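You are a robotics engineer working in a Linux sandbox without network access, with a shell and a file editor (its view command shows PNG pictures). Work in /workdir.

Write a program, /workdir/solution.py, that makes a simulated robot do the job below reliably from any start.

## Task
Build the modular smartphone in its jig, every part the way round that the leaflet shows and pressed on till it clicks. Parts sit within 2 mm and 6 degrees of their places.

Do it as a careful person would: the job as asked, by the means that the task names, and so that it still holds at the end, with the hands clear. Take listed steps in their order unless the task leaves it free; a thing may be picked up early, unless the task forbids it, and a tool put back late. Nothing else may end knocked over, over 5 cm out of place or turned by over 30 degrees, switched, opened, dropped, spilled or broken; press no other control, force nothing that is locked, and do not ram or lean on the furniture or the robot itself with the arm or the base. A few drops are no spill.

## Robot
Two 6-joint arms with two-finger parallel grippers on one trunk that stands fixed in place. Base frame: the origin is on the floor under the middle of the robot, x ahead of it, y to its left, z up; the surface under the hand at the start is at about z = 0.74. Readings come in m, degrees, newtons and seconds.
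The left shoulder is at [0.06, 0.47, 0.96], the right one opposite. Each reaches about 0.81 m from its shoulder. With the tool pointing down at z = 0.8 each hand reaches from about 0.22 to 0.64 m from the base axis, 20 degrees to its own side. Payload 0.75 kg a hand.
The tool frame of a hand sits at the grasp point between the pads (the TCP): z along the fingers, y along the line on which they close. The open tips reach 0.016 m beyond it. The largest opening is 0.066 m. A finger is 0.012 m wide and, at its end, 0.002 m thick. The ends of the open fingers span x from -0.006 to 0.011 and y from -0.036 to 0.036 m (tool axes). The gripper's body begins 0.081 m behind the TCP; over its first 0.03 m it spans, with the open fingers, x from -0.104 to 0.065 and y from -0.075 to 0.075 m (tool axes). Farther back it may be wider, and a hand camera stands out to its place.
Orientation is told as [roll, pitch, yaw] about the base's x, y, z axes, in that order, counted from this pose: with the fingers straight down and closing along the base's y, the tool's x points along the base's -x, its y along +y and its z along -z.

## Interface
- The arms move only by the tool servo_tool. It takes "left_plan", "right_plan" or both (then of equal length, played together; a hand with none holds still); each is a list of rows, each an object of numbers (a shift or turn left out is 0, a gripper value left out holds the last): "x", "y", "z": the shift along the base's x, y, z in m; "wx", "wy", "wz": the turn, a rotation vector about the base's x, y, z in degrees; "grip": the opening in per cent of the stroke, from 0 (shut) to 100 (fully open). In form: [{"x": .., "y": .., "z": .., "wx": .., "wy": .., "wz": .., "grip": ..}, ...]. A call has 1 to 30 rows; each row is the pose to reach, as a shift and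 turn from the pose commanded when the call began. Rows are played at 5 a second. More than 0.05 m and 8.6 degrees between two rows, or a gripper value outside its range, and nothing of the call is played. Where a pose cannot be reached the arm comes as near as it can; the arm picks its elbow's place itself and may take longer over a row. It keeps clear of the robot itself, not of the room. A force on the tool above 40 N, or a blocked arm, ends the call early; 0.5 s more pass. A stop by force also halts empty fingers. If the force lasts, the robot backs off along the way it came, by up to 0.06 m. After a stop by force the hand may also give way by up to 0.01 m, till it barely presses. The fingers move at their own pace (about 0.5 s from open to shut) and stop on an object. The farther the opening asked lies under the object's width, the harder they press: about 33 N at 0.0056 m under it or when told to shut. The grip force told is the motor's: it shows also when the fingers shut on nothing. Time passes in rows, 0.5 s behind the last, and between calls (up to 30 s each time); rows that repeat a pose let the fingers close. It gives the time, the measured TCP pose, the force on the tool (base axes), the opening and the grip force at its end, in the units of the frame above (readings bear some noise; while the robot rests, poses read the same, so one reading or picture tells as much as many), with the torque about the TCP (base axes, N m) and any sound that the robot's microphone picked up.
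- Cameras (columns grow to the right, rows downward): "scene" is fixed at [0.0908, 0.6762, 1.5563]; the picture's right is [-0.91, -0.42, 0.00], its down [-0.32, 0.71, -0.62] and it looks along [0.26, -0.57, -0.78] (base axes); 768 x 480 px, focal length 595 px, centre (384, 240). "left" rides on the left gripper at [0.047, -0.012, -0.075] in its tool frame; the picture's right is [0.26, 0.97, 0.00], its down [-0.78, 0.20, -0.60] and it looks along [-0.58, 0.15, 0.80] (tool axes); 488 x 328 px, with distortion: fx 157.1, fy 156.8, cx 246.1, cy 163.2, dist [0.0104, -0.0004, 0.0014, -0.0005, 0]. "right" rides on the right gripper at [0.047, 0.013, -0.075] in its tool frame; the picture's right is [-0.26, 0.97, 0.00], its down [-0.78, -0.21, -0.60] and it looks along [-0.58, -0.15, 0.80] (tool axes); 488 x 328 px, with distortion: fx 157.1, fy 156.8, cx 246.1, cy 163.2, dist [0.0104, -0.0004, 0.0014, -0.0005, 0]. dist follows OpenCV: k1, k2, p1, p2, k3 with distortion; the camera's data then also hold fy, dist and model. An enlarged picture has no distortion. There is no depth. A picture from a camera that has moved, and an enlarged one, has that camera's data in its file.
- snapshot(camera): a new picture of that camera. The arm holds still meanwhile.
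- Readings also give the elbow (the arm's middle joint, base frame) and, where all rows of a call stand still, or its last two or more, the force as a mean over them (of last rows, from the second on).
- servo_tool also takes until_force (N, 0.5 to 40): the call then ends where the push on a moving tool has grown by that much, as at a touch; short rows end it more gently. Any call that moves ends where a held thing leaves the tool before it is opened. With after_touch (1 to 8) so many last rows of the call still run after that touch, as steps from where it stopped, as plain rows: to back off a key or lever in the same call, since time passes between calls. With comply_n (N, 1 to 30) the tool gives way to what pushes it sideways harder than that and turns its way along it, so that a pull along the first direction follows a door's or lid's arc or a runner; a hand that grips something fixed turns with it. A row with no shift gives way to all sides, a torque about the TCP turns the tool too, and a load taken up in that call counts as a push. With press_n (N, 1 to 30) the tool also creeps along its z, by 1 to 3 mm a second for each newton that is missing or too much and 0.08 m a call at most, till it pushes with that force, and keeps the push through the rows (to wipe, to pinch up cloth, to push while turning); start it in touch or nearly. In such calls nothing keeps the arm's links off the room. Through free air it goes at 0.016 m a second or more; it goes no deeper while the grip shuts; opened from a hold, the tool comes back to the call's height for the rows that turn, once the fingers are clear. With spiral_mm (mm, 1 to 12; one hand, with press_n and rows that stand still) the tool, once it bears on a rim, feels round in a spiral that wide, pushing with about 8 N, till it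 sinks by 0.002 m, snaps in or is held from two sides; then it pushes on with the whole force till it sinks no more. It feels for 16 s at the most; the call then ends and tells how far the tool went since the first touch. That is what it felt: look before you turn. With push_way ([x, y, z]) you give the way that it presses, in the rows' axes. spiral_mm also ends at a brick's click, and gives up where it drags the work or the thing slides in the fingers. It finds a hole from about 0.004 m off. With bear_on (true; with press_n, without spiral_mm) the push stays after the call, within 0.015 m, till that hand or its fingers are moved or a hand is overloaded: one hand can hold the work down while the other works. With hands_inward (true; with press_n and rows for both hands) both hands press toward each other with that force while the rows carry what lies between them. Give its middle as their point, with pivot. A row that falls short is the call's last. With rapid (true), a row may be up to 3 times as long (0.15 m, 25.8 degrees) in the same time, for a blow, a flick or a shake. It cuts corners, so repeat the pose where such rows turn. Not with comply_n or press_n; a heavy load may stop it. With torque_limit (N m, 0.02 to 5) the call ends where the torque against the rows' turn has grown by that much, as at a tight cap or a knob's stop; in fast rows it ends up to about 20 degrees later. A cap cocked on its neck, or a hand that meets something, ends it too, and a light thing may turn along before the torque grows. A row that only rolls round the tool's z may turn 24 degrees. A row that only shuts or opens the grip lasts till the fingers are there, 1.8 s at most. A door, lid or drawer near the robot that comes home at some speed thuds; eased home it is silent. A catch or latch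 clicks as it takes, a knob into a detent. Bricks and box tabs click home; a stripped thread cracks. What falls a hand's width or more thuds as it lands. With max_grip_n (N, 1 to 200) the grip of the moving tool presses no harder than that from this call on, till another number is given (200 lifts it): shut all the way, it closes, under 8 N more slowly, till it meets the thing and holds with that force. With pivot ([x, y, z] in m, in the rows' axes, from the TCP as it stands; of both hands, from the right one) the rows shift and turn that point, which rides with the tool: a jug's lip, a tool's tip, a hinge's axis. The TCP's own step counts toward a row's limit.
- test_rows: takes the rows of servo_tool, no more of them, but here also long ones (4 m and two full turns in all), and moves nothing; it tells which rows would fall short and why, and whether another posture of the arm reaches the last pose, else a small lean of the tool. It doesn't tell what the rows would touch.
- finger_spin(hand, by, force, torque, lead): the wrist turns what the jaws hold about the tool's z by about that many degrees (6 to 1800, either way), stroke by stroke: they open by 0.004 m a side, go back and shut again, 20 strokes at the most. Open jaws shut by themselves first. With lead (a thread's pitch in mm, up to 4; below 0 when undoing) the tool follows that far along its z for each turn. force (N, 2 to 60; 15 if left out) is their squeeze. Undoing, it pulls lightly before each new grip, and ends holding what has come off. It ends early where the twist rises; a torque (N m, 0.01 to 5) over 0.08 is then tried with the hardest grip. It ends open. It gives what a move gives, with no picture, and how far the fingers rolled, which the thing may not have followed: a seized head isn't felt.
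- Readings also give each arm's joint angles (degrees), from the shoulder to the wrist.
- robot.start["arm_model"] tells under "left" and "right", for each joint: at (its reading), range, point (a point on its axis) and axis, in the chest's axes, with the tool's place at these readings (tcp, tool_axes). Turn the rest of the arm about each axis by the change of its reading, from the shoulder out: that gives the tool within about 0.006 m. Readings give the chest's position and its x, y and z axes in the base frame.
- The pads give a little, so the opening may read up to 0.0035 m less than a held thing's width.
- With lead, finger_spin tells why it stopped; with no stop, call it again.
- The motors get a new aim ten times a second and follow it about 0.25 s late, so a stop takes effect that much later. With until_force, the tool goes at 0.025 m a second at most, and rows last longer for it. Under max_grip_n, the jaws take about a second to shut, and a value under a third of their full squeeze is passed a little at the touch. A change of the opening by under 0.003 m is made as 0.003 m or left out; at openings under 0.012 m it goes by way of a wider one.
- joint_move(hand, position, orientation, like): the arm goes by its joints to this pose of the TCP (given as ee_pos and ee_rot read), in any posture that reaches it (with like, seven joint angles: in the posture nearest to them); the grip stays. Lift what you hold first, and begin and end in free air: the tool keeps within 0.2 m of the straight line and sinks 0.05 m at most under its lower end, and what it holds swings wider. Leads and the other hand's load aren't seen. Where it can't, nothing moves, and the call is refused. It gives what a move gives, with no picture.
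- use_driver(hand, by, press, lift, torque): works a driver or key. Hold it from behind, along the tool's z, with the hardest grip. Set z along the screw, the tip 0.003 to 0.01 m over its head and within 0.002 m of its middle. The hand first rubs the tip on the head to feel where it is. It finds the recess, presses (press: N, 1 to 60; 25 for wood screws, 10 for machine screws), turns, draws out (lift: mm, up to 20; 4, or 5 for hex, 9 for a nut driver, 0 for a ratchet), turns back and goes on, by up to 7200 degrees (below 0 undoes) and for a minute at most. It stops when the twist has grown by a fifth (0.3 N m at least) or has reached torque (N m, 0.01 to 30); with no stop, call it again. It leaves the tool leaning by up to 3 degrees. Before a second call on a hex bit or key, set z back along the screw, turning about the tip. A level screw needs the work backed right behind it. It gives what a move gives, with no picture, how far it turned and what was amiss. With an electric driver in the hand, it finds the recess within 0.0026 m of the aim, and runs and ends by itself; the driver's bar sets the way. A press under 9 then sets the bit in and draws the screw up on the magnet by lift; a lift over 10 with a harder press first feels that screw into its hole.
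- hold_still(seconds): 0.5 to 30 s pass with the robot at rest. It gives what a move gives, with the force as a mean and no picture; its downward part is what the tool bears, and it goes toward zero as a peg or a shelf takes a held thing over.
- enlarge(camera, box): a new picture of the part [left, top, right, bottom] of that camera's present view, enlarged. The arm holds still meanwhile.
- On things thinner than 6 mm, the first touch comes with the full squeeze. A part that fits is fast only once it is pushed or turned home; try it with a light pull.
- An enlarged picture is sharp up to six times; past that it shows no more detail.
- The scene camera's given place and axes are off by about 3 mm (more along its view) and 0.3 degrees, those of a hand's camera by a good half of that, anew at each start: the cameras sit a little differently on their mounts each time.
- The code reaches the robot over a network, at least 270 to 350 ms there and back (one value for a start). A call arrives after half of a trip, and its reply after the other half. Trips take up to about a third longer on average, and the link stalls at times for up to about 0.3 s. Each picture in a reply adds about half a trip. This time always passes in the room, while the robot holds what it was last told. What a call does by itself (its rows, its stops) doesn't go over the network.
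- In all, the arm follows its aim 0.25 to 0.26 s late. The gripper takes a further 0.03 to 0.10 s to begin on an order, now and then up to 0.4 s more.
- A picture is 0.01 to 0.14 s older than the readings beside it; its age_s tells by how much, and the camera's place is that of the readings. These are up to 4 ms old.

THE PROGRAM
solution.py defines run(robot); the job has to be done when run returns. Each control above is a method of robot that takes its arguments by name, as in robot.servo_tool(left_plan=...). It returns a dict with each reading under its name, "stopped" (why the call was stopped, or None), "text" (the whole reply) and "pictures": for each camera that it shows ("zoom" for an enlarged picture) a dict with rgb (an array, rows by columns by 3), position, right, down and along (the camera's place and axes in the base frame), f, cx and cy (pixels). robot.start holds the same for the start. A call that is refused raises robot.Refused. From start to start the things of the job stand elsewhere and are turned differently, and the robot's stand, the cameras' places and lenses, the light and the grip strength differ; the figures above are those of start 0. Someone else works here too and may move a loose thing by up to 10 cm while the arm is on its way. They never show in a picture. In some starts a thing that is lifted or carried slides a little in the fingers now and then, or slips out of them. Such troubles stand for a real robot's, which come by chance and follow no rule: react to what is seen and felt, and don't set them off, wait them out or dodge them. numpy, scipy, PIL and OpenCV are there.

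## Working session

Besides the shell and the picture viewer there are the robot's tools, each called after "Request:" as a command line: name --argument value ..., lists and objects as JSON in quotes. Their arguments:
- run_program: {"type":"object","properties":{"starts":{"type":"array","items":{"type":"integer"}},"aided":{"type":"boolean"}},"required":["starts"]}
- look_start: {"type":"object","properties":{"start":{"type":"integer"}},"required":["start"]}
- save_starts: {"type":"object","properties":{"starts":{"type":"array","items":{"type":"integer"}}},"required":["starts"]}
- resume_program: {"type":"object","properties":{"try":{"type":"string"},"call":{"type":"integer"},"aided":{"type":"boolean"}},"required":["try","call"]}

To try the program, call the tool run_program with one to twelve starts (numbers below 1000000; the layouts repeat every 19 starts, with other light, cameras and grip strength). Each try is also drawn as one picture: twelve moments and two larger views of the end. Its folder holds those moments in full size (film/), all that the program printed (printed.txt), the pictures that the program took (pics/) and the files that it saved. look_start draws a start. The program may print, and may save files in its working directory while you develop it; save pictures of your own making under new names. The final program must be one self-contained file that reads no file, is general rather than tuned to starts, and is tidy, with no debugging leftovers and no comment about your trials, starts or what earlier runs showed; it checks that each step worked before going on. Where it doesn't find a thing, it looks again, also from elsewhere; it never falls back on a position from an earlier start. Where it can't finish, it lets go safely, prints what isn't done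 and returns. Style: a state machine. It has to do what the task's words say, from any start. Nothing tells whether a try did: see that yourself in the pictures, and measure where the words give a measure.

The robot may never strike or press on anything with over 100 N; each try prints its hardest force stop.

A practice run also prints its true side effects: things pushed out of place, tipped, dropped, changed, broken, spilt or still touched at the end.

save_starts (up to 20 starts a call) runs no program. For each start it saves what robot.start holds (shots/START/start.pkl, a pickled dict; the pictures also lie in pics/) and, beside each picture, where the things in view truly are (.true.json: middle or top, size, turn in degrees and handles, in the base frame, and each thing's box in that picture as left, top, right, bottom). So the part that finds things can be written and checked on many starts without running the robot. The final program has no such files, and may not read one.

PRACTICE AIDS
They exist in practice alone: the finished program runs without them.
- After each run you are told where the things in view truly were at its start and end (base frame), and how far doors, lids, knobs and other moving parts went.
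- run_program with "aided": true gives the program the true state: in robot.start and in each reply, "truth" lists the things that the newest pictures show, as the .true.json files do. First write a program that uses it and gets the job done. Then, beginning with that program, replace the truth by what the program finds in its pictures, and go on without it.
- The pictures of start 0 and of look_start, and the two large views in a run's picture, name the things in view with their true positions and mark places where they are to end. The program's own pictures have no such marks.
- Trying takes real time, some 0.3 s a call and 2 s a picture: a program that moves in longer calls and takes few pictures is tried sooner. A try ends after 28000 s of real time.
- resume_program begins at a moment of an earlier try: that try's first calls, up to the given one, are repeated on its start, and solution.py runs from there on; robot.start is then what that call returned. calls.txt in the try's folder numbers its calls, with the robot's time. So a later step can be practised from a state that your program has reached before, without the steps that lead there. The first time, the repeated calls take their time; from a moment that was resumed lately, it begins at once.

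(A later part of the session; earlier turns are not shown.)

Request:
run_program --starts '[57,58,59,60,61,62,63,64,65,66,67,68]'

```text
start 57: the program ran to its end; ended at 1952 s after 969 calls; force stops 0; side effects: none; picture: runs/035_start57/film.png
truly, at the start (base frame, m): slim black battery middle [0.421, -0.032, 0.751], turned -166.0 degrees; green logic board middle [0.512, 0.367, 0.754], turned -81.0 degrees; blue socket board middle [0.38, 0.341, 0.755], turned -81.0 degrees; large silver camera middle [0.364, -0.055, 0.755], turned -92.0 degrees; gold camera middle [0.438, 0.416, 0.755], turned -81.0 degrees; small red camera middle [0.362, -0.115, 0.755], turned -92.0 degrees; grey earpiece middle [0.443, 0.356, 0.754], turned -81.0 degrees; black speaker box middle [0.441, -0.172, 0.755], turned -92.0 degrees; white card reader middle [0.429, 0.475, 0.754], turned -81.0 degrees; purple headphone module middle [0.366, -0.175, 0.755], turned -92.0 degrees; copper vibration module middle [0.508, 0.427, 0.754], turned -81.0 degrees; chip shield middle [0.498, 0.486, 0.754], turned -81.0 degrees; amber flex strip middle [0.299, -0.113, 0.755], turned -92.0 degrees; orange back shell middle [0.344, 0.163, 0.751], turned -102.0 degrees; black lens bezel middle [0.364, 0.439, 0.754], turned -81.0 degrees; module board middle [0.377, -0.115, 0.746], turned -92.0 degrees
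truly, at the end (base frame, m): slim black battery middle [0.473, 0.14, 0.761], turned -90.0 degrees; green logic board middle [0.463, 0.185, 0.76], turned -90.0 degrees; blue socket board middle [0.473, 0.077, 0.761], turned -90.0 degrees; large silver camera middle [0.495, 0.202, 0.762], turned -89.0 degrees; small red camera middle [0.45, 0.206, 0.761], turned -89.0 degrees; black speaker box middle [0.456, 0.098, 0.761], turned -90.0 degrees; white card reader middle [0.494, 0.098, 0.76], turned -90.0 degrees; purple headphone module middle [0.497, 0.077, 0.761], turned -91.0 degrees; amber flex strip middle [0.477, 0.13, 0.764], turned -90.0 degrees; orange back shell middle [0.473, 0.14, 0.769], turned -90.0 degrees; black lens bezel middle [0.495, 0.192, 0.771], turned -91.0 degrees; small blue plug middle [0.318, -0.52, 0.744], turned 0.0 degrees; large yellow plug middle [0.368, -0.521, 0.744], turned 0.0 degrees; small red plug middle [0.418, -0.52, 0.744], turned 0.0 degrees; module board middle [0.438, 0.416, 0.746], turned -81.0 degrees; large green plug middle [0.468, -0.521, 0.744], turned 0.0 degrees
battery: clicked into its seat
logic board: clicked into its seat
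silver camera: clicked into its seat
gold camera: clicked into its seat
earpiece: clicked into its seat
red camera: clicked into its seat
chip shield: clicked into its seat
vibration module: clicked into its seat
headphone module: the part isn't seen in the fingers
headphone module: the part isn't seen in the fingers
headphone module: the part isn't seen in the fingers
headphone module: the part isn't seen in the fingers
headphone module: the part isn't seen in the fingers
headphone module: clicked into its seat
socket board: stopped in row 17 (left hand): the held thing left the tool; the commanded pose is now the measured one
socket board: clicked into its seat
card reader: clicked into its seat
speaker: clicked into its seat
flex strip: clicked into its seat
back shell: clicked into its seat
lens bezel: clicked into its seat
The phone is built.

start 58: the program ran to its end; ended at 1339 s after 646 calls; force stops 0; side effects: none; picture: runs/035_start58/film.png
truly, at the start (base frame, m): slim black battery middle [0.397, -0.167, 0.743], turned 169.0 degrees; green logic board middle [0.534, 0.481, 0.754], turned -71.0 degrees; blue socket board middle [0.408, 0.433, 0.755], turned -71.0 degrees; large silver camera middle [0.357, 0.071, 0.755], turned -88.0 degrees; gold camera middle [0.454, 0.517, 0.755], turned -71.0 degrees; small red camera middle [0.359, 0.011, 0.755], turned -88.0 degrees; grey earpiece middle [0.468, 0.458, 0.754], turned -71.0 degrees; black speaker box middle [0.44, -0.042, 0.755], turned -88.0 degrees; white card reader middle [0.434, 0.574, 0.754], turned -71.0 degrees; purple headphone module middle [0.366, -0.049, 0.755], turned -88.0 degrees; chip shield middle [0.501, 0.596, 0.754], turned -71.0 degrees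; amber flex strip middle [0.296, 0.009, 0.755], turned -88.0 degrees; orange back shell middle [0.322, 0.262, 0.751], turned -83.0 degrees; black lens bezel middle [0.376, 0.528, 0.754], turned -71.0 degrees; module board middle [0.374, 0.011, 0.746], turned -88.0 degrees; smartphone frame middle [0.473, 0.24, 0.757], turned -90.0 degrees
truly, at the end (base frame, m): slim black battery middle [0.473, 0.24, 0.761], turned -90.0 degrees; blue socket board middle [0.473, 0.177, 0.761], turned -90.0 degrees; large silver camera middle [0.495, 0.302, 0.762], turned -90.0 degrees; gold camera middle [0.495, 0.282, 0.761], turned -90.0 degrees; small red camera middle [0.45, 0.306, 0.761], turned -90.0 degrees; grey earpiece middle [0.472, 0.306, 0.761], turned -91.0 degrees; black speaker box middle [0.456, 0.198, 0.761], turned -90.0 degrees; white card reader middle [0.493, 0.198, 0.76], turned -89.0 degrees; purple headphone module middle [0.497, 0.177, 0.761], turned -90.0 degrees; chip shield middle [0.456, 0.285, 0.763], turned -90.0 degrees; amber flex strip middle [0.477, 0.23, 0.764], turned -90.0 degrees; orange back shell middle [0.473, 0.24, 0.769], turned -90.0 degrees; black lens bezel middle [0.495, 0.292, 0.771], turned -90.0 degrees; small blue plug middle [0.318, -0.42, 0.744], turned 0.0 degrees; large yellow plug middle [0.368, -0.421, 0.744], turned 0.0 degrees; small red plug middle [0.418, -0.42, 0.744], turned 0.0 degrees
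battery: clicked into its seat
logic board: clicked into its seat
silver camera: clicked into its seat
gold camera: clicked into its seat
earpiece: clicked into its seat
red camera: clicked into its seat
chip shield: clicked into its seat
vibration module: clicked into its seat
headphone module: clicked into its seat
socket board: stopped in row 8 (left hand): the held thing left the tool; the commanded pose is now the measured one
socket board: clicked into its seat
card reader: clicked into its seat
speaker: clicked into its seat
flex strip: clicked into its seat
back shell: clicked into its seat
lens bezel: clicked into its seat
The phone is built.

start 59: the program ran to its end; ended at 1470 s after 688 calls; force stops 0; side effects: none; picture: runs/035_start59/film.png
truly, at the start (base frame, m): slim black battery middle [0.403, 0.024, 0.751], turned -23.0 degrees; green logic board middle [0.354, 0.432, 0.754], turned -115.0 degrees; blue socket board middle [0.23, 0.484, 0.755], turned -115.0 degrees; large silver camera middle [0.275, 0.058, 0.755], turned -83.0 degrees; gold camera middle [0.32, 0.513, 0.755], turned -115.0 degrees; small red camera middle [0.282, -0.002, 0.755], turned -83.0 degrees; grey earpiece middle [0.29, 0.461, 0.754], turned -115.0 degrees; black speaker box middle [0.369, -0.046, 0.755], turned -83.0 degrees; white card reader middle [0.345, 0.568, 0.754], turned -115.0 degrees; purple headphone module middle [0.295, -0.061, 0.755], turned -83.0 degrees; copper vibration module middle [0.384, 0.484, 0.754], turned -115.0 degrees; chip shield middle [0.409, 0.539, 0.754], turned -115.0 degrees; orange back shell middle [0.237, 0.221, 0.751], turned 112.0 degrees; black lens bezel middle [0.271, 0.575, 0.754],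 turned -115.0 degrees; module board middle [0.297, 0.0, 0.746], turned -83.0 degrees; smartphone frame middle [0.373, 0.24, 0.757], turned -90.0 degrees
truly, at the end (base frame, m): slim black battery middle [0.373, 0.24, 0.761], turned -90.0 degrees; green logic board middle [0.363, 0.285, 0.76], turned -90.0 degrees; blue socket board middle [0.373, 0.177, 0.761], turned -89.0 degrees; gold camera middle [0.395, 0.282, 0.761], turned -91.0 degrees; grey earpiece middle [0.372, 0.306, 0.761], turned -90.0 degrees; white card reader middle [0.393, 0.198, 0.76], turned -91.0 degrees; copper vibration module middle [0.349, 0.177, 0.76], turned -90.0 degrees; chip shield middle [0.356, 0.285, 0.763], turned -90.0 degrees; orange back shell middle [0.373, 0.24, 0.769], turned -90.0 degrees; black lens bezel middle [0.395, 0.292, 0.771], turned -91.0 degrees; small red plug middle [0.318, -0.42, 0.744], turned 0.0 degrees; large yellow plug middle [0.268, -0.421, 0.744], turned 0.0 degrees; large green plug middle [0.368, -0.421, 0.744], turned 0.0 degrees; small blue plug middle [0.218, -0.42, 0.744], turned 0.0 degrees; module board middle [0.32, 0.514, 0.746], turned -115.0 degrees; red cased phone middle [0.52, -0.435, 0.785], turned -90.0 degrees
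battery: clicked into its seat
logic board: clicked into its seat
silver camera: clicked into its seat
gold camera: clicked into its seat
earpiece: clicked into its seat
red camera: clicked into its seat
chip shield: clicked into its seat
vibration module: clicked into its seat
headphone module: clicked into its seat
socket board: clicked into its seat
card reader: stopped in row 9 (left hand): the held thing left the tool; the commanded pose is now the measured one
card reader: clicked into its seat
speaker: clicked into its seat
flex strip: clicked into its seat
back shell: clicked into its seat
lens bezel: clicked into its seat
The phone is built.

start 60: the program ran to its end; ended at 1357 s after 672 calls; force stops 0; side effects: none; picture: runs/035_start60/film.png
truly, at the start (base frame, m): slim black battery middle [0.3, -0.275, 0.743], turned -71.0 degrees; green logic board middle [0.445, 0.375, 0.754], turned -75.0 degrees; blue socket board middle [0.316, 0.336, 0.755], turned -75.0 degrees; large silver camera middle [0.319, -0.009, 0.755], turned -86.0 degrees; gold camera middle [0.366, 0.416, 0.755], turned -75.0 degrees; small red camera middle [0.323, -0.069, 0.755], turned -86.0 degrees; grey earpiece middle [0.377, 0.357, 0.754], turned -75.0 degrees; black speaker box middle [0.407, -0.118, 0.755], turned -86.0 degrees; white card reader middle [0.351, 0.474, 0.754], turned -75.0 degrees; purple headphone module middle [0.333, -0.129, 0.755], turned -86.0 degrees; copper vibration module middle [0.434, 0.434, 0.754], turned -75.0 degrees; chip shield middle [0.419, 0.492, 0.754], turned -75.0 degrees; amber flex strip middle [0.261, -0.074, 0.755], turned -86.0 degrees; orange back shell middle [0.3, 0.146, 0.751], turned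 -73.0 degrees; black lens bezel middle [0.29, 0.432, 0.754], turned -75.0 degrees; module board middle [0.338, -0.068, 0.746], turned -86.0 degrees
truly, at the end (base frame, m): slim black battery middle [0.423, 0.14, 0.761], turned -90.0 degrees; blue socket board middle [0.423, 0.077, 0.761], turned -90.0 degrees; large silver camera middle [0.445, 0.202, 0.762], turned -90.0 degrees; gold camera middle [0.445, 0.182, 0.761], turned -90.0 degrees; small red camera middle [0.4, 0.206, 0.761], turned -90.0 degrees; black speaker box middle [0.406, 0.098, 0.761], turned -90.0 degrees; white card reader middle [0.443, 0.098, 0.76], turned -90.0 degrees; purple headphone module middle [0.447, 0.077, 0.761], turned -90.0 degrees; chip shield middle [0.406, 0.185, 0.763], turned -90.0 degrees; amber flex strip middle [0.427, 0.13, 0.764], turned -90.0 degrees; orange back shell middle [0.423, 0.14, 0.769], turned -90.0 degrees; black lens bezel middle [0.445, 0.192, 0.771], turned -90.0 degrees; module board middle [0.366, 0.416, 0.746], turned -75.0 degrees; large yellow plug middle [0.318, -0.521, 0.744], turned 0.0 degrees; small blue plug middle [0.268, -0.52, 0.744], turned 0.0 degrees; small red plug middle [0.368, -0.52, 0.744], turned 0.0 degrees
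battery: clicked into its seat
logic board: clicked into its seat
silver camera: clicked into its seat
gold camera: clicked into its seat
earpiece: clicked into its seat
red camera: clicked into its seat
chip shield: clicked into its seat
vibration module: clicked into its seat
headphone module: clicked into its seat
socket board: clicked into its seat
card reader: clicked into its seat
speaker: clicked into its seat
flex strip: clicked into its seat
back shell: clicked into its seat
lens bezel: clicked into its seat
The phone is built.

start 61: the program ran to its end; ended at 1571 s after 741 calls; force stops 0; side effects: none; picture: runs/035_start61/film.png
truly, at the start (base frame, m): slim black battery middle [0.578, 0.306, 0.743], turned -172.0 degrees; green logic board middle [0.484, 0.423, 0.754], turned -72.0 degrees; blue socket board middle [0.357, 0.377, 0.755], turned -72.0 degrees; large silver camera middle [0.451, 0.0, 0.755], turned -92.0 degrees; gold camera middle [0.404, 0.46, 0.755], turned -72.0 degrees; small red camera middle [0.449, -0.06, 0.755], turned -92.0 degrees; grey earpiece middle [0.418, 0.401, 0.754], turned -72.0 degrees; black speaker box middle [0.527, -0.118, 0.755], turned -92.0 degrees; white card reader middle [0.386, 0.517, 0.754], turned -72.0 degrees; purple headphone module middle [0.452, -0.12, 0.755], turned -92.0 degrees; copper vibration module middle [0.471, 0.481, 0.754], turned -72.0 degrees; chip shield middle [0.452, 0.538, 0.754], turned -72.0 degrees; amber flex strip middle [0.386, -0.058, 0.755], turned -92.0 degrees; orange back shell middle [0.327, 0.182, 0.751], turned -112.0 degrees; black lens bezel middle [0.327, 0.472, 0.754], turned -72.0 degrees; smartphone frame middle [0.473,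 0.19, 0.757], turned -90.0 degrees
truly, at the end (base frame, m): slim black battery middle [0.473, 0.19, 0.761], turned -90.0 degrees; blue socket board middle [0.473, 0.127, 0.761], turned -90.0 degrees; large silver camera middle [0.495, 0.252, 0.762], turned -90.0 degrees; gold camera middle [0.495, 0.232, 0.761], turned -90.0 degrees; small red camera middle [0.45, 0.256, 0.761], turned -90.0 degrees; grey earpiece middle [0.472, 0.256, 0.761], turned -91.0 degrees; black speaker box middle [0.456, 0.148, 0.761], turned -90.0 degrees; white card reader middle [0.493, 0.148, 0.76], turned -90.0 degrees; purple headphone module middle [0.497, 0.127, 0.761], turned -91.0 degrees; copper vibration module middle [0.449, 0.127, 0.76], turned -90.0 degrees; chip shield middle [0.456, 0.235, 0.763], turned -90.0 degrees; amber flex strip middle [0.477, 0.18, 0.764], turned -90.0 degrees; orange back shell middle [0.473, 0.19, 0.769], turned -90.0 degrees; black lens bezel middle [0.495, 0.242, 0.771], turned -90.0 degrees; small blue plug middle [0.318, -0.47, 0.744], turned 0.0 degrees; large yellow plug middle [0.368, -0.471, 0.744], turned 0.0 degrees
battery: clicked into its seat
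logic board: clicked into its seat
silver camera: clicked into its seat
gold camera: clicked into its seat
earpiece: clicked into its seat
red camera: clicked into its seat
chip shield: clicked into its seat
vibration module: clicked into its seat
headphone module: clicked into its seat
socket board: clicked into its seat
card reader: clicked into its seat
speaker: clicked into its seat
flex strip: clicked into its seat
back shell: clicked into its seat
lens bezel: clicked into its seat
The phone is built.

start 62: the program ran to its end; ended at 1255 s after 630 calls; force stops 0; side effects: none; picture: runs/035_start62/film.png
truly, at the start (base frame, m): slim black battery middle [0.485, -0.179, 0.743], turned -124.0 degrees; green logic board middle [0.491, 0.377, 0.754], turned -93.0 degrees; blue socket board middle [0.356, 0.38, 0.755], turned -93.0 degrees; large silver camera middle [0.327, 0.103, 0.755], turned -93.0 degrees; gold camera middle [0.429, 0.441, 0.755], turned -93.0 degrees; small red camera middle [0.323, 0.043, 0.755], turned -93.0 degrees; grey earpiece middle [0.421, 0.381, 0.754], turned -93.0 degrees; black speaker box middle [0.4, -0.016, 0.755], turned -93.0 degrees; white card reader middle [0.433, 0.501, 0.754], turned -93.0 degrees; purple headphone module middle [0.325, -0.017, 0.755], turned -93.0 degrees; copper vibration module middle [0.499, 0.437, 0.754], turned -93.0 degrees; chip shield middle [0.503, 0.497, 0.754], turned -93.0 degrees; amber flex strip middle [0.26, 0.046, 0.755], turned -93.0 degrees; orange back shell middle [0.25, 0.267, 0.751], turned -92.0 degrees; black lens bezel middle [0.361, 0.48, 0.754], turned -93.0 degrees; module board middle [0.338, 0.042, 0.746], turned -93.0 degrees
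truly, at the end (base frame, m): green logic board middle [0.413, 0.285, 0.76], turned -90.0 degrees; blue socket board middle [0.423, 0.177, 0.761], turned -90.0 degrees; gold camera middle [0.445, 0.282, 0.761], turned -91.0 degrees; grey earpiece middle [0.422, 0.306, 0.761], turned -90.0 degrees; white card reader middle [0.444, 0.198, 0.76], turned -89.0 degrees; copper vibration module middle [0.399, 0.177, 0.76], turned -90.0 degrees; chip shield middle [0.406, 0.285, 0.763], turned -89.0 degrees; orange back shell middle [0.423, 0.24, 0.769], turned -90.0 degrees; black lens bezel middle [0.445, 0.292, 0.771], turned -90.0 degrees; large yellow plug middle [0.318, -0.42, 0.744], turned 0.0 degrees; small blue plug middle [0.268, -0.42, 0.744], turned 0.0 degrees; small red plug middle [0.368, -0.42, 0.744], turned 0.0 degrees; large green plug middle [0.418, -0.42, 0.744], turned 0.0 degrees; module board middle [0.429, 0.441, 0.746], turned -93.0 degrees; smartphone frame middle [0.423, 0.24, 0.757], turned -90.0 degrees; red cased phone middle [0.57, -0.435, 0.785], turned -90.0 degrees
battery: clicked into its seat
logic board: clicked into its seat
silver camera: clicked into its seat
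gold camera: clicked into its seat
earpiece: clicked into its seat
red camera: clicked into its seat
chip shield: clicked into its seat
vibration module: clicked into its seat
headphone module: clicked into its seat
socket board: clicked into its seat
card reader: clicked into its seat
speaker: clicked into its seat
flex strip: clicked into its seat
back shell: clicked into its seat
lens bezel: clicked into its seat
The phone is built.

start 63: the program ran to its end; ended at 1635 s after 731 calls; force stops 1, the hardest at 40 N; side effects: none; picture: runs/035_start63/film.png
truly, at the start (base frame, m): slim black battery middle [0.505, -0.199, 0.752], turned 11.0 degrees; green logic board middle [0.399, 0.233, 0.754], turned -100.0 degrees; blue socket board middle [0.265, 0.252, 0.755], turned -100.0 degrees; large silver camera middle [0.39, -0.145, 0.755], turned -95.0 degrees; gold camera middle [0.345, 0.303, 0.755], turned -100.0 degrees; small red camera middle [0.385, -0.205, 0.755], turned -95.0 degrees; grey earpiece middle [0.33, 0.245, 0.754], turned -100.0 degrees; black speaker box middle [0.46, -0.266, 0.755], turned -95.0 degrees; white card reader middle [0.355, 0.363, 0.754], turned -100.0 degrees; purple headphone module middle [0.385, -0.265, 0.755], turned -95.0 degrees; copper vibration module middle [0.414, 0.291, 0.754], turned -100.0 degrees; chip shield middle [0.424, 0.351, 0.754], turned -100.0 degrees; amber flex strip middle [0.323, -0.2, 0.755], turned -95.0 degrees; orange back shell middle [0.321, 0.024, 0.751], turned -82.0 degrees; black lens bezel middle [0.282, 0.35, 0.754], turned -100.0 degrees; smartphone frame middle [0.423, 0.04, 0.757], turned -90.0 degrees
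truly, at the end (base frame, m): slim black battery middle [0.423, 0.04, 0.761], turned -90.0 degrees; green logic board middle [0.413, 0.085, 0.76], turned -90.0 degrees; blue socket board middle [0.423, -0.023, 0.761], turned -91.0 degrees; large silver camera middle [0.445, 0.102, 0.762], turned -91.0 degrees; gold camera middle [0.445, 0.082, 0.761], turned -90.0 degrees; small red camera middle [0.4, 0.106, 0.761], turned -91.0 degrees; grey earpiece middle [0.422, 0.106, 0.761], turned -91.0 degrees; black speaker box middle [0.406, -0.002, 0.761], turned -90.0 degrees; white card reader middle [0.443, -0.002, 0.76], turned -90.0 degrees; purple headphone module middle [0.447, -0.023, 0.761], turned -90.0 degrees; copper vibration module middle [0.399, -0.023, 0.76], turned -91.0 degrees; chip shield middle [0.406, 0.085, 0.763], turned -90.0 degrees; amber flex strip middle [0.427, 0.03, 0.764], turned -90.0 degrees; orange back shell middle [0.423, 0.04, 0.769], turned -90.0 degrees; black lens bezel middle [0.445, 0.092, 0.771], turned -90.0 degrees; module board middle [0.345, 0.303, 0.746], turned -100.0 degrees
battery: clicked into its seat
logic board: clicked into its seat
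silver camera: clicked into its seat
gold camera: clicked into its seat
earpiece: clicked into its seat
red camera: clicked into its seat
chip shield: clicked into its seat
vibration module: clicked into its seat
headphone module: clicked into its seat
socket board: stopped in row 9 (right hand): the force on the tool passed its limit at 40 N (the readings are from after the stop); the commanded pose is now the measured one
socket board: clicked into its seat
card reader: clicked into its seat
speaker: clicked into its seat
flex strip: clicked into its seat
back shell: clicked into its seat
lens bezel: clicked into its seat
The phone is built.

start 64: the program ran to its end; ended at 1629 s after 749 calls; force stops 0; side effects: none; picture: runs/035_start64/film.png
truly, at the start (base frame, m): slim black battery middle [0.541, -0.216, 0.753], turned 72.0 degrees; green logic board middle [0.445, 0.206, 0.754], turned -87.0 degrees; blue socket board middle [0.311, 0.195, 0.755], turned -87.0 degrees; large silver camera middle [0.448, -0.141, 0.755], turned -113.0 degrees; gold camera middle [0.377, 0.263, 0.755], turned -87.0 degrees; small red camera middle [0.424, -0.197, 0.755], turned -113.0 degrees; grey earpiece middle [0.375, 0.203, 0.754], turned -87.0 degrees; black speaker box middle [0.477, -0.278, 0.755], turned -113.0 degrees; white card reader middle [0.374, 0.323, 0.754], turned -87.0 degrees; purple headphone module middle [0.406, -0.254, 0.755], turned -113.0 degrees; copper vibration module middle [0.447, 0.267, 0.754], turned -87.0 degrees; chip shield middle [0.444, 0.327, 0.754], turned -87.0 degrees; amber flex strip middle [0.366, -0.172, 0.755], turned -113.0 degrees; orange back shell middle [0.36, 0.062, 0.751], turned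 -94.0 degrees; black lens bezel middle [0.306, 0.294, 0.754], turned -87.0 degrees; module board middle [0.438, -0.202, 0.746], turned -113.0 degrees
truly, at the end (base frame, m): green logic board middle [0.463, 0.085, 0.76], turned -90.0 degrees; blue socket board middle [0.473, -0.023, 0.761], turned -90.0 degrees; large silver camera middle [0.495, 0.102, 0.762], turned -90.0 degrees; gold camera middle [0.495, 0.082, 0.761], turned -90.0 degrees; small red camera middle [0.45, 0.106, 0.761], turned -92.0 degrees; grey earpiece middle [0.472, 0.106, 0.761], turned -90.0 degrees; black speaker box middle [0.456, -0.002, 0.761], turned -90.0 degrees; white card reader middle [0.493, -0.002, 0.76], turned -90.0 degrees; purple headphone module middle [0.497, -0.023, 0.761], turned -90.0 degrees; amber flex strip middle [0.477, 0.03, 0.764], turned -90.0 degrees; orange back shell middle [0.473, 0.04, 0.769], turned -90.0 degrees; black lens bezel middle [0.495, 0.092, 0.771], turned -90.0 degrees; small blue plug middle [0.318, -0.62, 0.744], turned 0.0 degrees; large yellow plug middle [0.368, -0.62, 0.744], turned 0.0 degrees; module board middle [0.377, 0.263, 0.746], turned -87.0 degrees; small red plug middle [0.418, -0.62, 0.744], turned 0.0 degrees
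battery: clicked into its seat
logic board: clicked into its seat
silver camera: clicked into its seat
gold camera: clicked into its seat
earpiece: clicked into its seat
red camera: clicked into its seat
chip shield: clicked into its seat
vibration module: clicked into its seat
headphone module: clicked into its seat
socket board: clicked into its seat
card reader: clicked into its seat
speaker: clicked into its seat
flex strip: clicked into its seat
back shell: clicked into its seat
lens bezel: clicked into its seat
The phone is built.

start 65: the program ran to its end; ended at 1762 s after 791 calls; force stops 0; side effects: none; picture: runs/035_start65/film.png
truly, at the start (base frame, m): slim black battery middle [0.577, -0.361, 0.743], turned 75.0 degrees; green logic board middle [0.583, 0.229, 0.754], turned -86.0 degrees; blue socket board middle [0.449, 0.214, 0.755], turned -86.0 degrees; large silver camera middle [0.465, -0.112, 0.755], turned -93.0 degrees; gold camera middle [0.514, 0.284, 0.755], turned -86.0 degrees; small red camera middle [0.462, -0.172, 0.755], turned -93.0 degrees; grey earpiece middle [0.513, 0.224, 0.754], turned -86.0 degrees; black speaker box middle [0.539, -0.23, 0.755], turned -93.0 degrees; white card reader middle [0.509, 0.344, 0.754], turned -86.0 degrees; purple headphone module middle [0.464, -0.232, 0.755], turned -93.0 degrees; copper vibration module middle [0.584, 0.289, 0.754], turned -86.0 degrees; chip shield middle [0.579, 0.349, 0.754], turned -86.0 degrees; amber flex strip middle [0.399, -0.169, 0.755], turned -93.0 degrees; orange back shell middle [0.376, 0.034, 0.751], turned -111.0 degrees; black lens bezel middle [0.441, 0.314, 0.754], turned -86.0 degrees; smartphone frame middle [0.523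, 0.04, 0.757], turned -90.0 degrees
truly, at the end (base frame, m): green logic board middle [0.513, 0.085, 0.76], turned -90.0 degrees; blue socket board middle [0.523, -0.023, 0.761], turned -90.0 degrees; large silver camera middle [0.545, 0.102, 0.762], turned -90.0 degrees; small red camera middle [0.5, 0.106, 0.761], turned -88.0 degrees; purple headphone module middle [0.547, -0.022, 0.761], turned -90.0 degrees; amber flex strip middle [0.527, 0.031, 0.764], turned -90.0 degrees; orange back shell middle [0.523, 0.04, 0.769], turned -90.0 degrees; black lens bezel middle [0.545, 0.092, 0.771], turned -90.0 degrees; small blue plug middle [0.368, -0.62, 0.744], turned 0.0 degrees; large yellow plug middle [0.418, -0.62, 0.744], turned 0.0 degrees; small red plug middle [0.468, -0.62, 0.744], turned 0.0 degrees; module board middle [0.514, 0.284, 0.746], turned -86.0 degrees; large green plug middle [0.518, -0.62, 0.744], turned 0.0 degrees; module board middle [0.477, -0.173, 0.746], turned -93.0 degrees
battery: clicked into its seat
logic board: clicked into its seat
silver camera: clicked into its seat
gold camera: clicked into its seat
earpiece: clicked into its seat
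red camera: clicked into its seat
chip shield: clicked into its seat
vibration module: clicked into its seat
headphone module: clicked into its seat
socket board: clicked into its seat
card reader: clicked into its seat
speaker: clicked into its seat
flex strip: clicked into its seat
back shell: clicked into its seat
lens bezel: clicked into its seat
The phone is built.

start 66: the program ran to its end; ended at 1277 s after 640 calls; force stops 0; side effects: none; picture: runs/035_start66/film.png
truly, at the start (base frame, m): slim black battery middle [0.497, 0.001, 0.748], turned 34.0 degrees; green logic board middle [0.487, 0.407, 0.754], turned -58.0 degrees; blue socket board middle [0.375, 0.331, 0.755], turned -58.0 degrees; large silver camera middle [0.368, -0.013, 0.755], turned -102.0 degrees; gold camera middle [0.4, 0.423, 0.755], turned -58.0 degrees; small red camera middle [0.356, -0.072, 0.755], turned -102.0 degrees; grey earpiece middle [0.427, 0.369, 0.754], turned -58.0 degrees; black speaker box middle [0.423, -0.142, 0.755], turned -102.0 degrees; white card reader middle [0.368, 0.474, 0.754], turned -58.0 degrees; purple headphone module middle [0.349, -0.131, 0.755], turned -102.0 degrees; copper vibration module middle [0.459, 0.46, 0.754], turned -58.0 degrees; chip shield middle [0.427, 0.511, 0.754], turned -58.0 degrees; amber flex strip middle [0.294, -0.059, 0.755], turned -102.0 degrees; orange back shell middle [0.307, 0.144, 0.751], turned -102.0 degrees; black lens bezel middle [0.322, 0.415, 0.754], turned -58.0 degrees; smartphone frame middle [0.423, 0.14, 0.757], turned -90.0 degrees
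truly, at the end (base frame, m): slim black battery middle [0.423, 0.14, 0.761], turned -90.0 degrees; green logic board middle [0.413, 0.185, 0.76], turned -90.0 degrees; blue socket board middle [0.423, 0.077, 0.761], turned -90.0 degrees; large silver camera middle [0.445, 0.202, 0.762], turned -90.0 degrees; gold camera middle [0.445, 0.182, 0.761], turned -90.0 degrees; small red camera middle [0.4, 0.206, 0.761], turned -89.0 degrees; grey earpiece middle [0.422, 0.207, 0.761], turned -90.0 degrees; black speaker box middle [0.406, 0.098, 0.761], turned -90.0 degrees; white card reader middle [0.443, 0.098, 0.76], turned -90.0 degrees; purple headphone module middle [0.447, 0.078, 0.761], turned -90.0 degrees; chip shield middle [0.406, 0.185, 0.763], turned -91.0 degrees; amber flex strip middle [0.427, 0.131, 0.764], turned -90.0 degrees; orange back shell middle [0.423, 0.14, 0.769], turned -90.0 degrees; black lens bezel middle [0.445, 0.192, 0.771], turned -90.0 degrees; large yellow plug middle [0.318, -0.52, 0.744], turned 0.0 degrees; small blue plug middle [0.268, -0.52, 0.744], turned 0.0 degrees
battery: clicked into its seat
logic board: clicked into its seat
silver camera: clicked into its seat
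gold camera: clicked into its seat
earpiece: clicked into its seat
red camera: clicked into its seat
chip shield: clicked into its seat
vibration module: clicked into its seat
headphone module: clicked into its seat
socket board: clicked into its seat
card reader: clicked into its seat
speaker: clicked into its seat
flex strip: clicked into its seat
back shell: clicked into its seat
lens bezel: clicked into its seat
The phone is built.

start 67: the program ran to its end; ended at 1171 s after 600 calls; force stops 0; side effects: none; picture: runs/035_start67/film.png
truly, at the start (base frame, m): slim black battery middle [0.293, -0.106, 0.746], turned 101.0 degrees; green logic board middle [0.43, 0.424, 0.754], turned -94.0 degrees; blue socket board middle [0.294, 0.428, 0.755], turned -94.0 degrees; large silver camera middle [0.323, 0.068, 0.755], turned -90.0 degrees; gold camera middle [0.368, 0.488, 0.755], turned -94.0 degrees; small red camera middle [0.322, 0.008, 0.755], turned -90.0 degrees; grey earpiece middle [0.36, 0.428, 0.754], turned -94.0 degrees; black speaker box middle [0.402, -0.047, 0.755], turned -90.0 degrees; white card reader middle [0.372, 0.548, 0.754], turned -94.0 degrees; purple headphone module middle [0.327, -0.052, 0.755], turned -90.0 degrees; copper vibration module middle [0.438, 0.483, 0.754], turned -94.0 degrees; chip shield middle [0.442, 0.543, 0.754], turned -94.0 degrees; amber flex strip middle [0.259, 0.009, 0.755], turned -90.0 degrees; orange back shell middle [0.27, 0.251, 0.751], turned -94.0 degrees; black lens bezel middle [0.301, 0.527, 0.754], turned -94.0 degrees; module board middle [0.337, 0.008, 0.746], turned -90.0 degrees
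truly, at the end (base frame, m): green logic board middle [0.413, 0.285, 0.76], turned -90.0 degrees; blue socket board middle [0.423, 0.177, 0.761], turned -90.0 degrees; gold camera middle [0.445, 0.282, 0.761], turned -91.0 degrees; grey earpiece middle [0.422, 0.306, 0.761], turned -89.0 degrees; white card reader middle [0.444, 0.198, 0.76], turned -90.0 degrees; copper vibration module middle [0.399, 0.177, 0.76], turned -89.0 degrees; chip shield middle [0.406, 0.285, 0.763], turned -90.0 degrees; orange back shell middle [0.423, 0.24, 0.769], turned -90.0 degrees; black lens bezel middle [0.445, 0.292, 0.771], turned -90.0 degrees; large yellow plug middle [0.318, -0.42, 0.744], turned 0.0 degrees; small blue plug middle [0.268, -0.42, 0.744], turned 0.0 degrees; small red plug middle [0.368, -0.42, 0.744], turned 0.0 degrees; module board middle [0.368, 0.488, 0.746], turned -94.0 degrees; large green plug middle [0.418, -0.42, 0.744], turned 0.0 degrees; smartphone frame middle [0.423, 0.24, 0.757], turned -90.0 degrees; red cased phone middle [0.57, -0.435, 0.785], turned -90.0 degrees
battery: stopped in row 14 (right hand): the held thing left the tool; the commanded pose is now the measured one
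battery: clicked into its seat
logic board: clicked into its seat
silver camera: clicked into its seat
gold camera: clicked into its seat
earpiece: clicked into its seat
red camera: clicked into its seat
chip shield: clicked into its seat
vibration module: clicked into its seat
headphone module: clicked into its seat
socket board: clicked into its seat
card reader: clicked into its seat
speaker: clicked into its seat
flex strip: clicked into its seat
back shell: clicked into its seat
lens bezel: clicked into its seat
The phone is built.

start 68: the program ran to its end; ended at 1518 s after 722 calls; force stops 0; side effects: none; picture: runs/035_start68/film.png
truly, at the start (base frame, m): slim black battery middle [0.387, -0.2, 0.745], turned -70.0 degrees; green logic board middle [0.457, 0.408, 0.754], turned -82.0 degrees; blue socket board middle [0.324, 0.386, 0.755], turned -82.0 degrees; large silver camera middle [0.416, -0.006, 0.755], turned -83.0 degrees; gold camera middle [0.385, 0.459, 0.755], turned -82.0 degrees; small red camera middle [0.423, -0.066, 0.755], turned -83.0 degrees; grey earpiece middle [0.387, 0.399, 0.754], turned -82.0 degrees; black speaker box middle [0.509, -0.112, 0.755], turned -83.0 degrees; white card reader middle [0.377, 0.519, 0.754], turned -82.0 degrees; purple headphone module middle [0.435, -0.125, 0.755], turned -83.0 degrees; copper vibration module middle [0.454, 0.468, 0.754], turned -82.0 degrees; chip shield middle [0.446, 0.528, 0.754], turned -82.0 degrees; amber flex strip middle [0.361, -0.073, 0.755], turned -83.0 degrees; orange back shell middle [0.322, 0.235, 0.751], turned -109.0 degrees; black lens bezel middle [0.311, 0.485, 0.754], turned -82.0 degrees; module board middle [0.438,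 -0.064, 0.746], turned -83.0 degrees
truly, at the end (base frame, m): slim black battery middle [0.473, 0.19, 0.761], turned -90.0 degrees; green logic board middle [0.463, 0.235, 0.76], turned -90.0 degrees; blue socket board middle [0.473, 0.127, 0.761], turned -90.0 degrees; large silver camera middle [0.495, 0.252, 0.762], turned -91.0 degrees; gold camera middle [0.495, 0.232, 0.761], turned -90.0 degrees; small red camera middle [0.45, 0.256, 0.761], turned -88.0 degrees; grey earpiece middle [0.472, 0.256, 0.761], turned -92.0 degrees; white card reader middle [0.493, 0.148, 0.76], turned -90.0 degrees; purple headphone module middle [0.497, 0.127, 0.761], turned -90.0 degrees; copper vibration module middle [0.449, 0.127, 0.76], turned -91.0 degrees; chip shield middle [0.456, 0.235, 0.763], turned -90.0 degrees; amber flex strip middle [0.477, 0.18, 0.764], turned -90.0 degrees; orange back shell middle [0.473, 0.19, 0.769], turned -90.0 degrees; black lens bezel middle [0.495, 0.242, 0.771], turned -90.0 degrees; small blue plug middle [0.318, -0.47, 0.744], turned 0.0 degrees; large yellow plug middle [0.368, -0.471, 0.744], turned 0.0 degrees
battery: clicked into its seat
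logic board: stopped in row 4 (left hand): the held thing left the tool; the commanded pose is now the measured one
logic board: clicked into its seat
silver camera: clicked into its seat
gold camera: clicked into its seat
earpiece: clicked into its seat
red camera: clicked into its seat
chip shield: stopped in row 11 (left hand): the held thing left the tool; the commanded pose is now the measured one
chip shield: clicked into its seat
vibration module: clicked into its seat
headphone module: clicked into its seat
socket board: clicked into its seat
card reader: clicked into its seat
speaker: clicked into its seat
flex strip: clicked into its seat
back shell: clicked into its seat
lens bezel: clicked into its seat
The phone is built.
```

```bash
cd /workdir; cmp solution.py dev/sol.py && echo same; cp solution.py tmp/solution_run035.py; ls runs | tail -15; ls runs/035_start57
```

```text
same
033_start6
034_start44
034_start45
035_start57
035_start58
035_start59
035_start60
035_start61
035_start62
035_start63
035_start64
035_start65
035_start66
035_start67
035_start68
calls.txt
film
film.png
pics
printed.txt
solution.py
```

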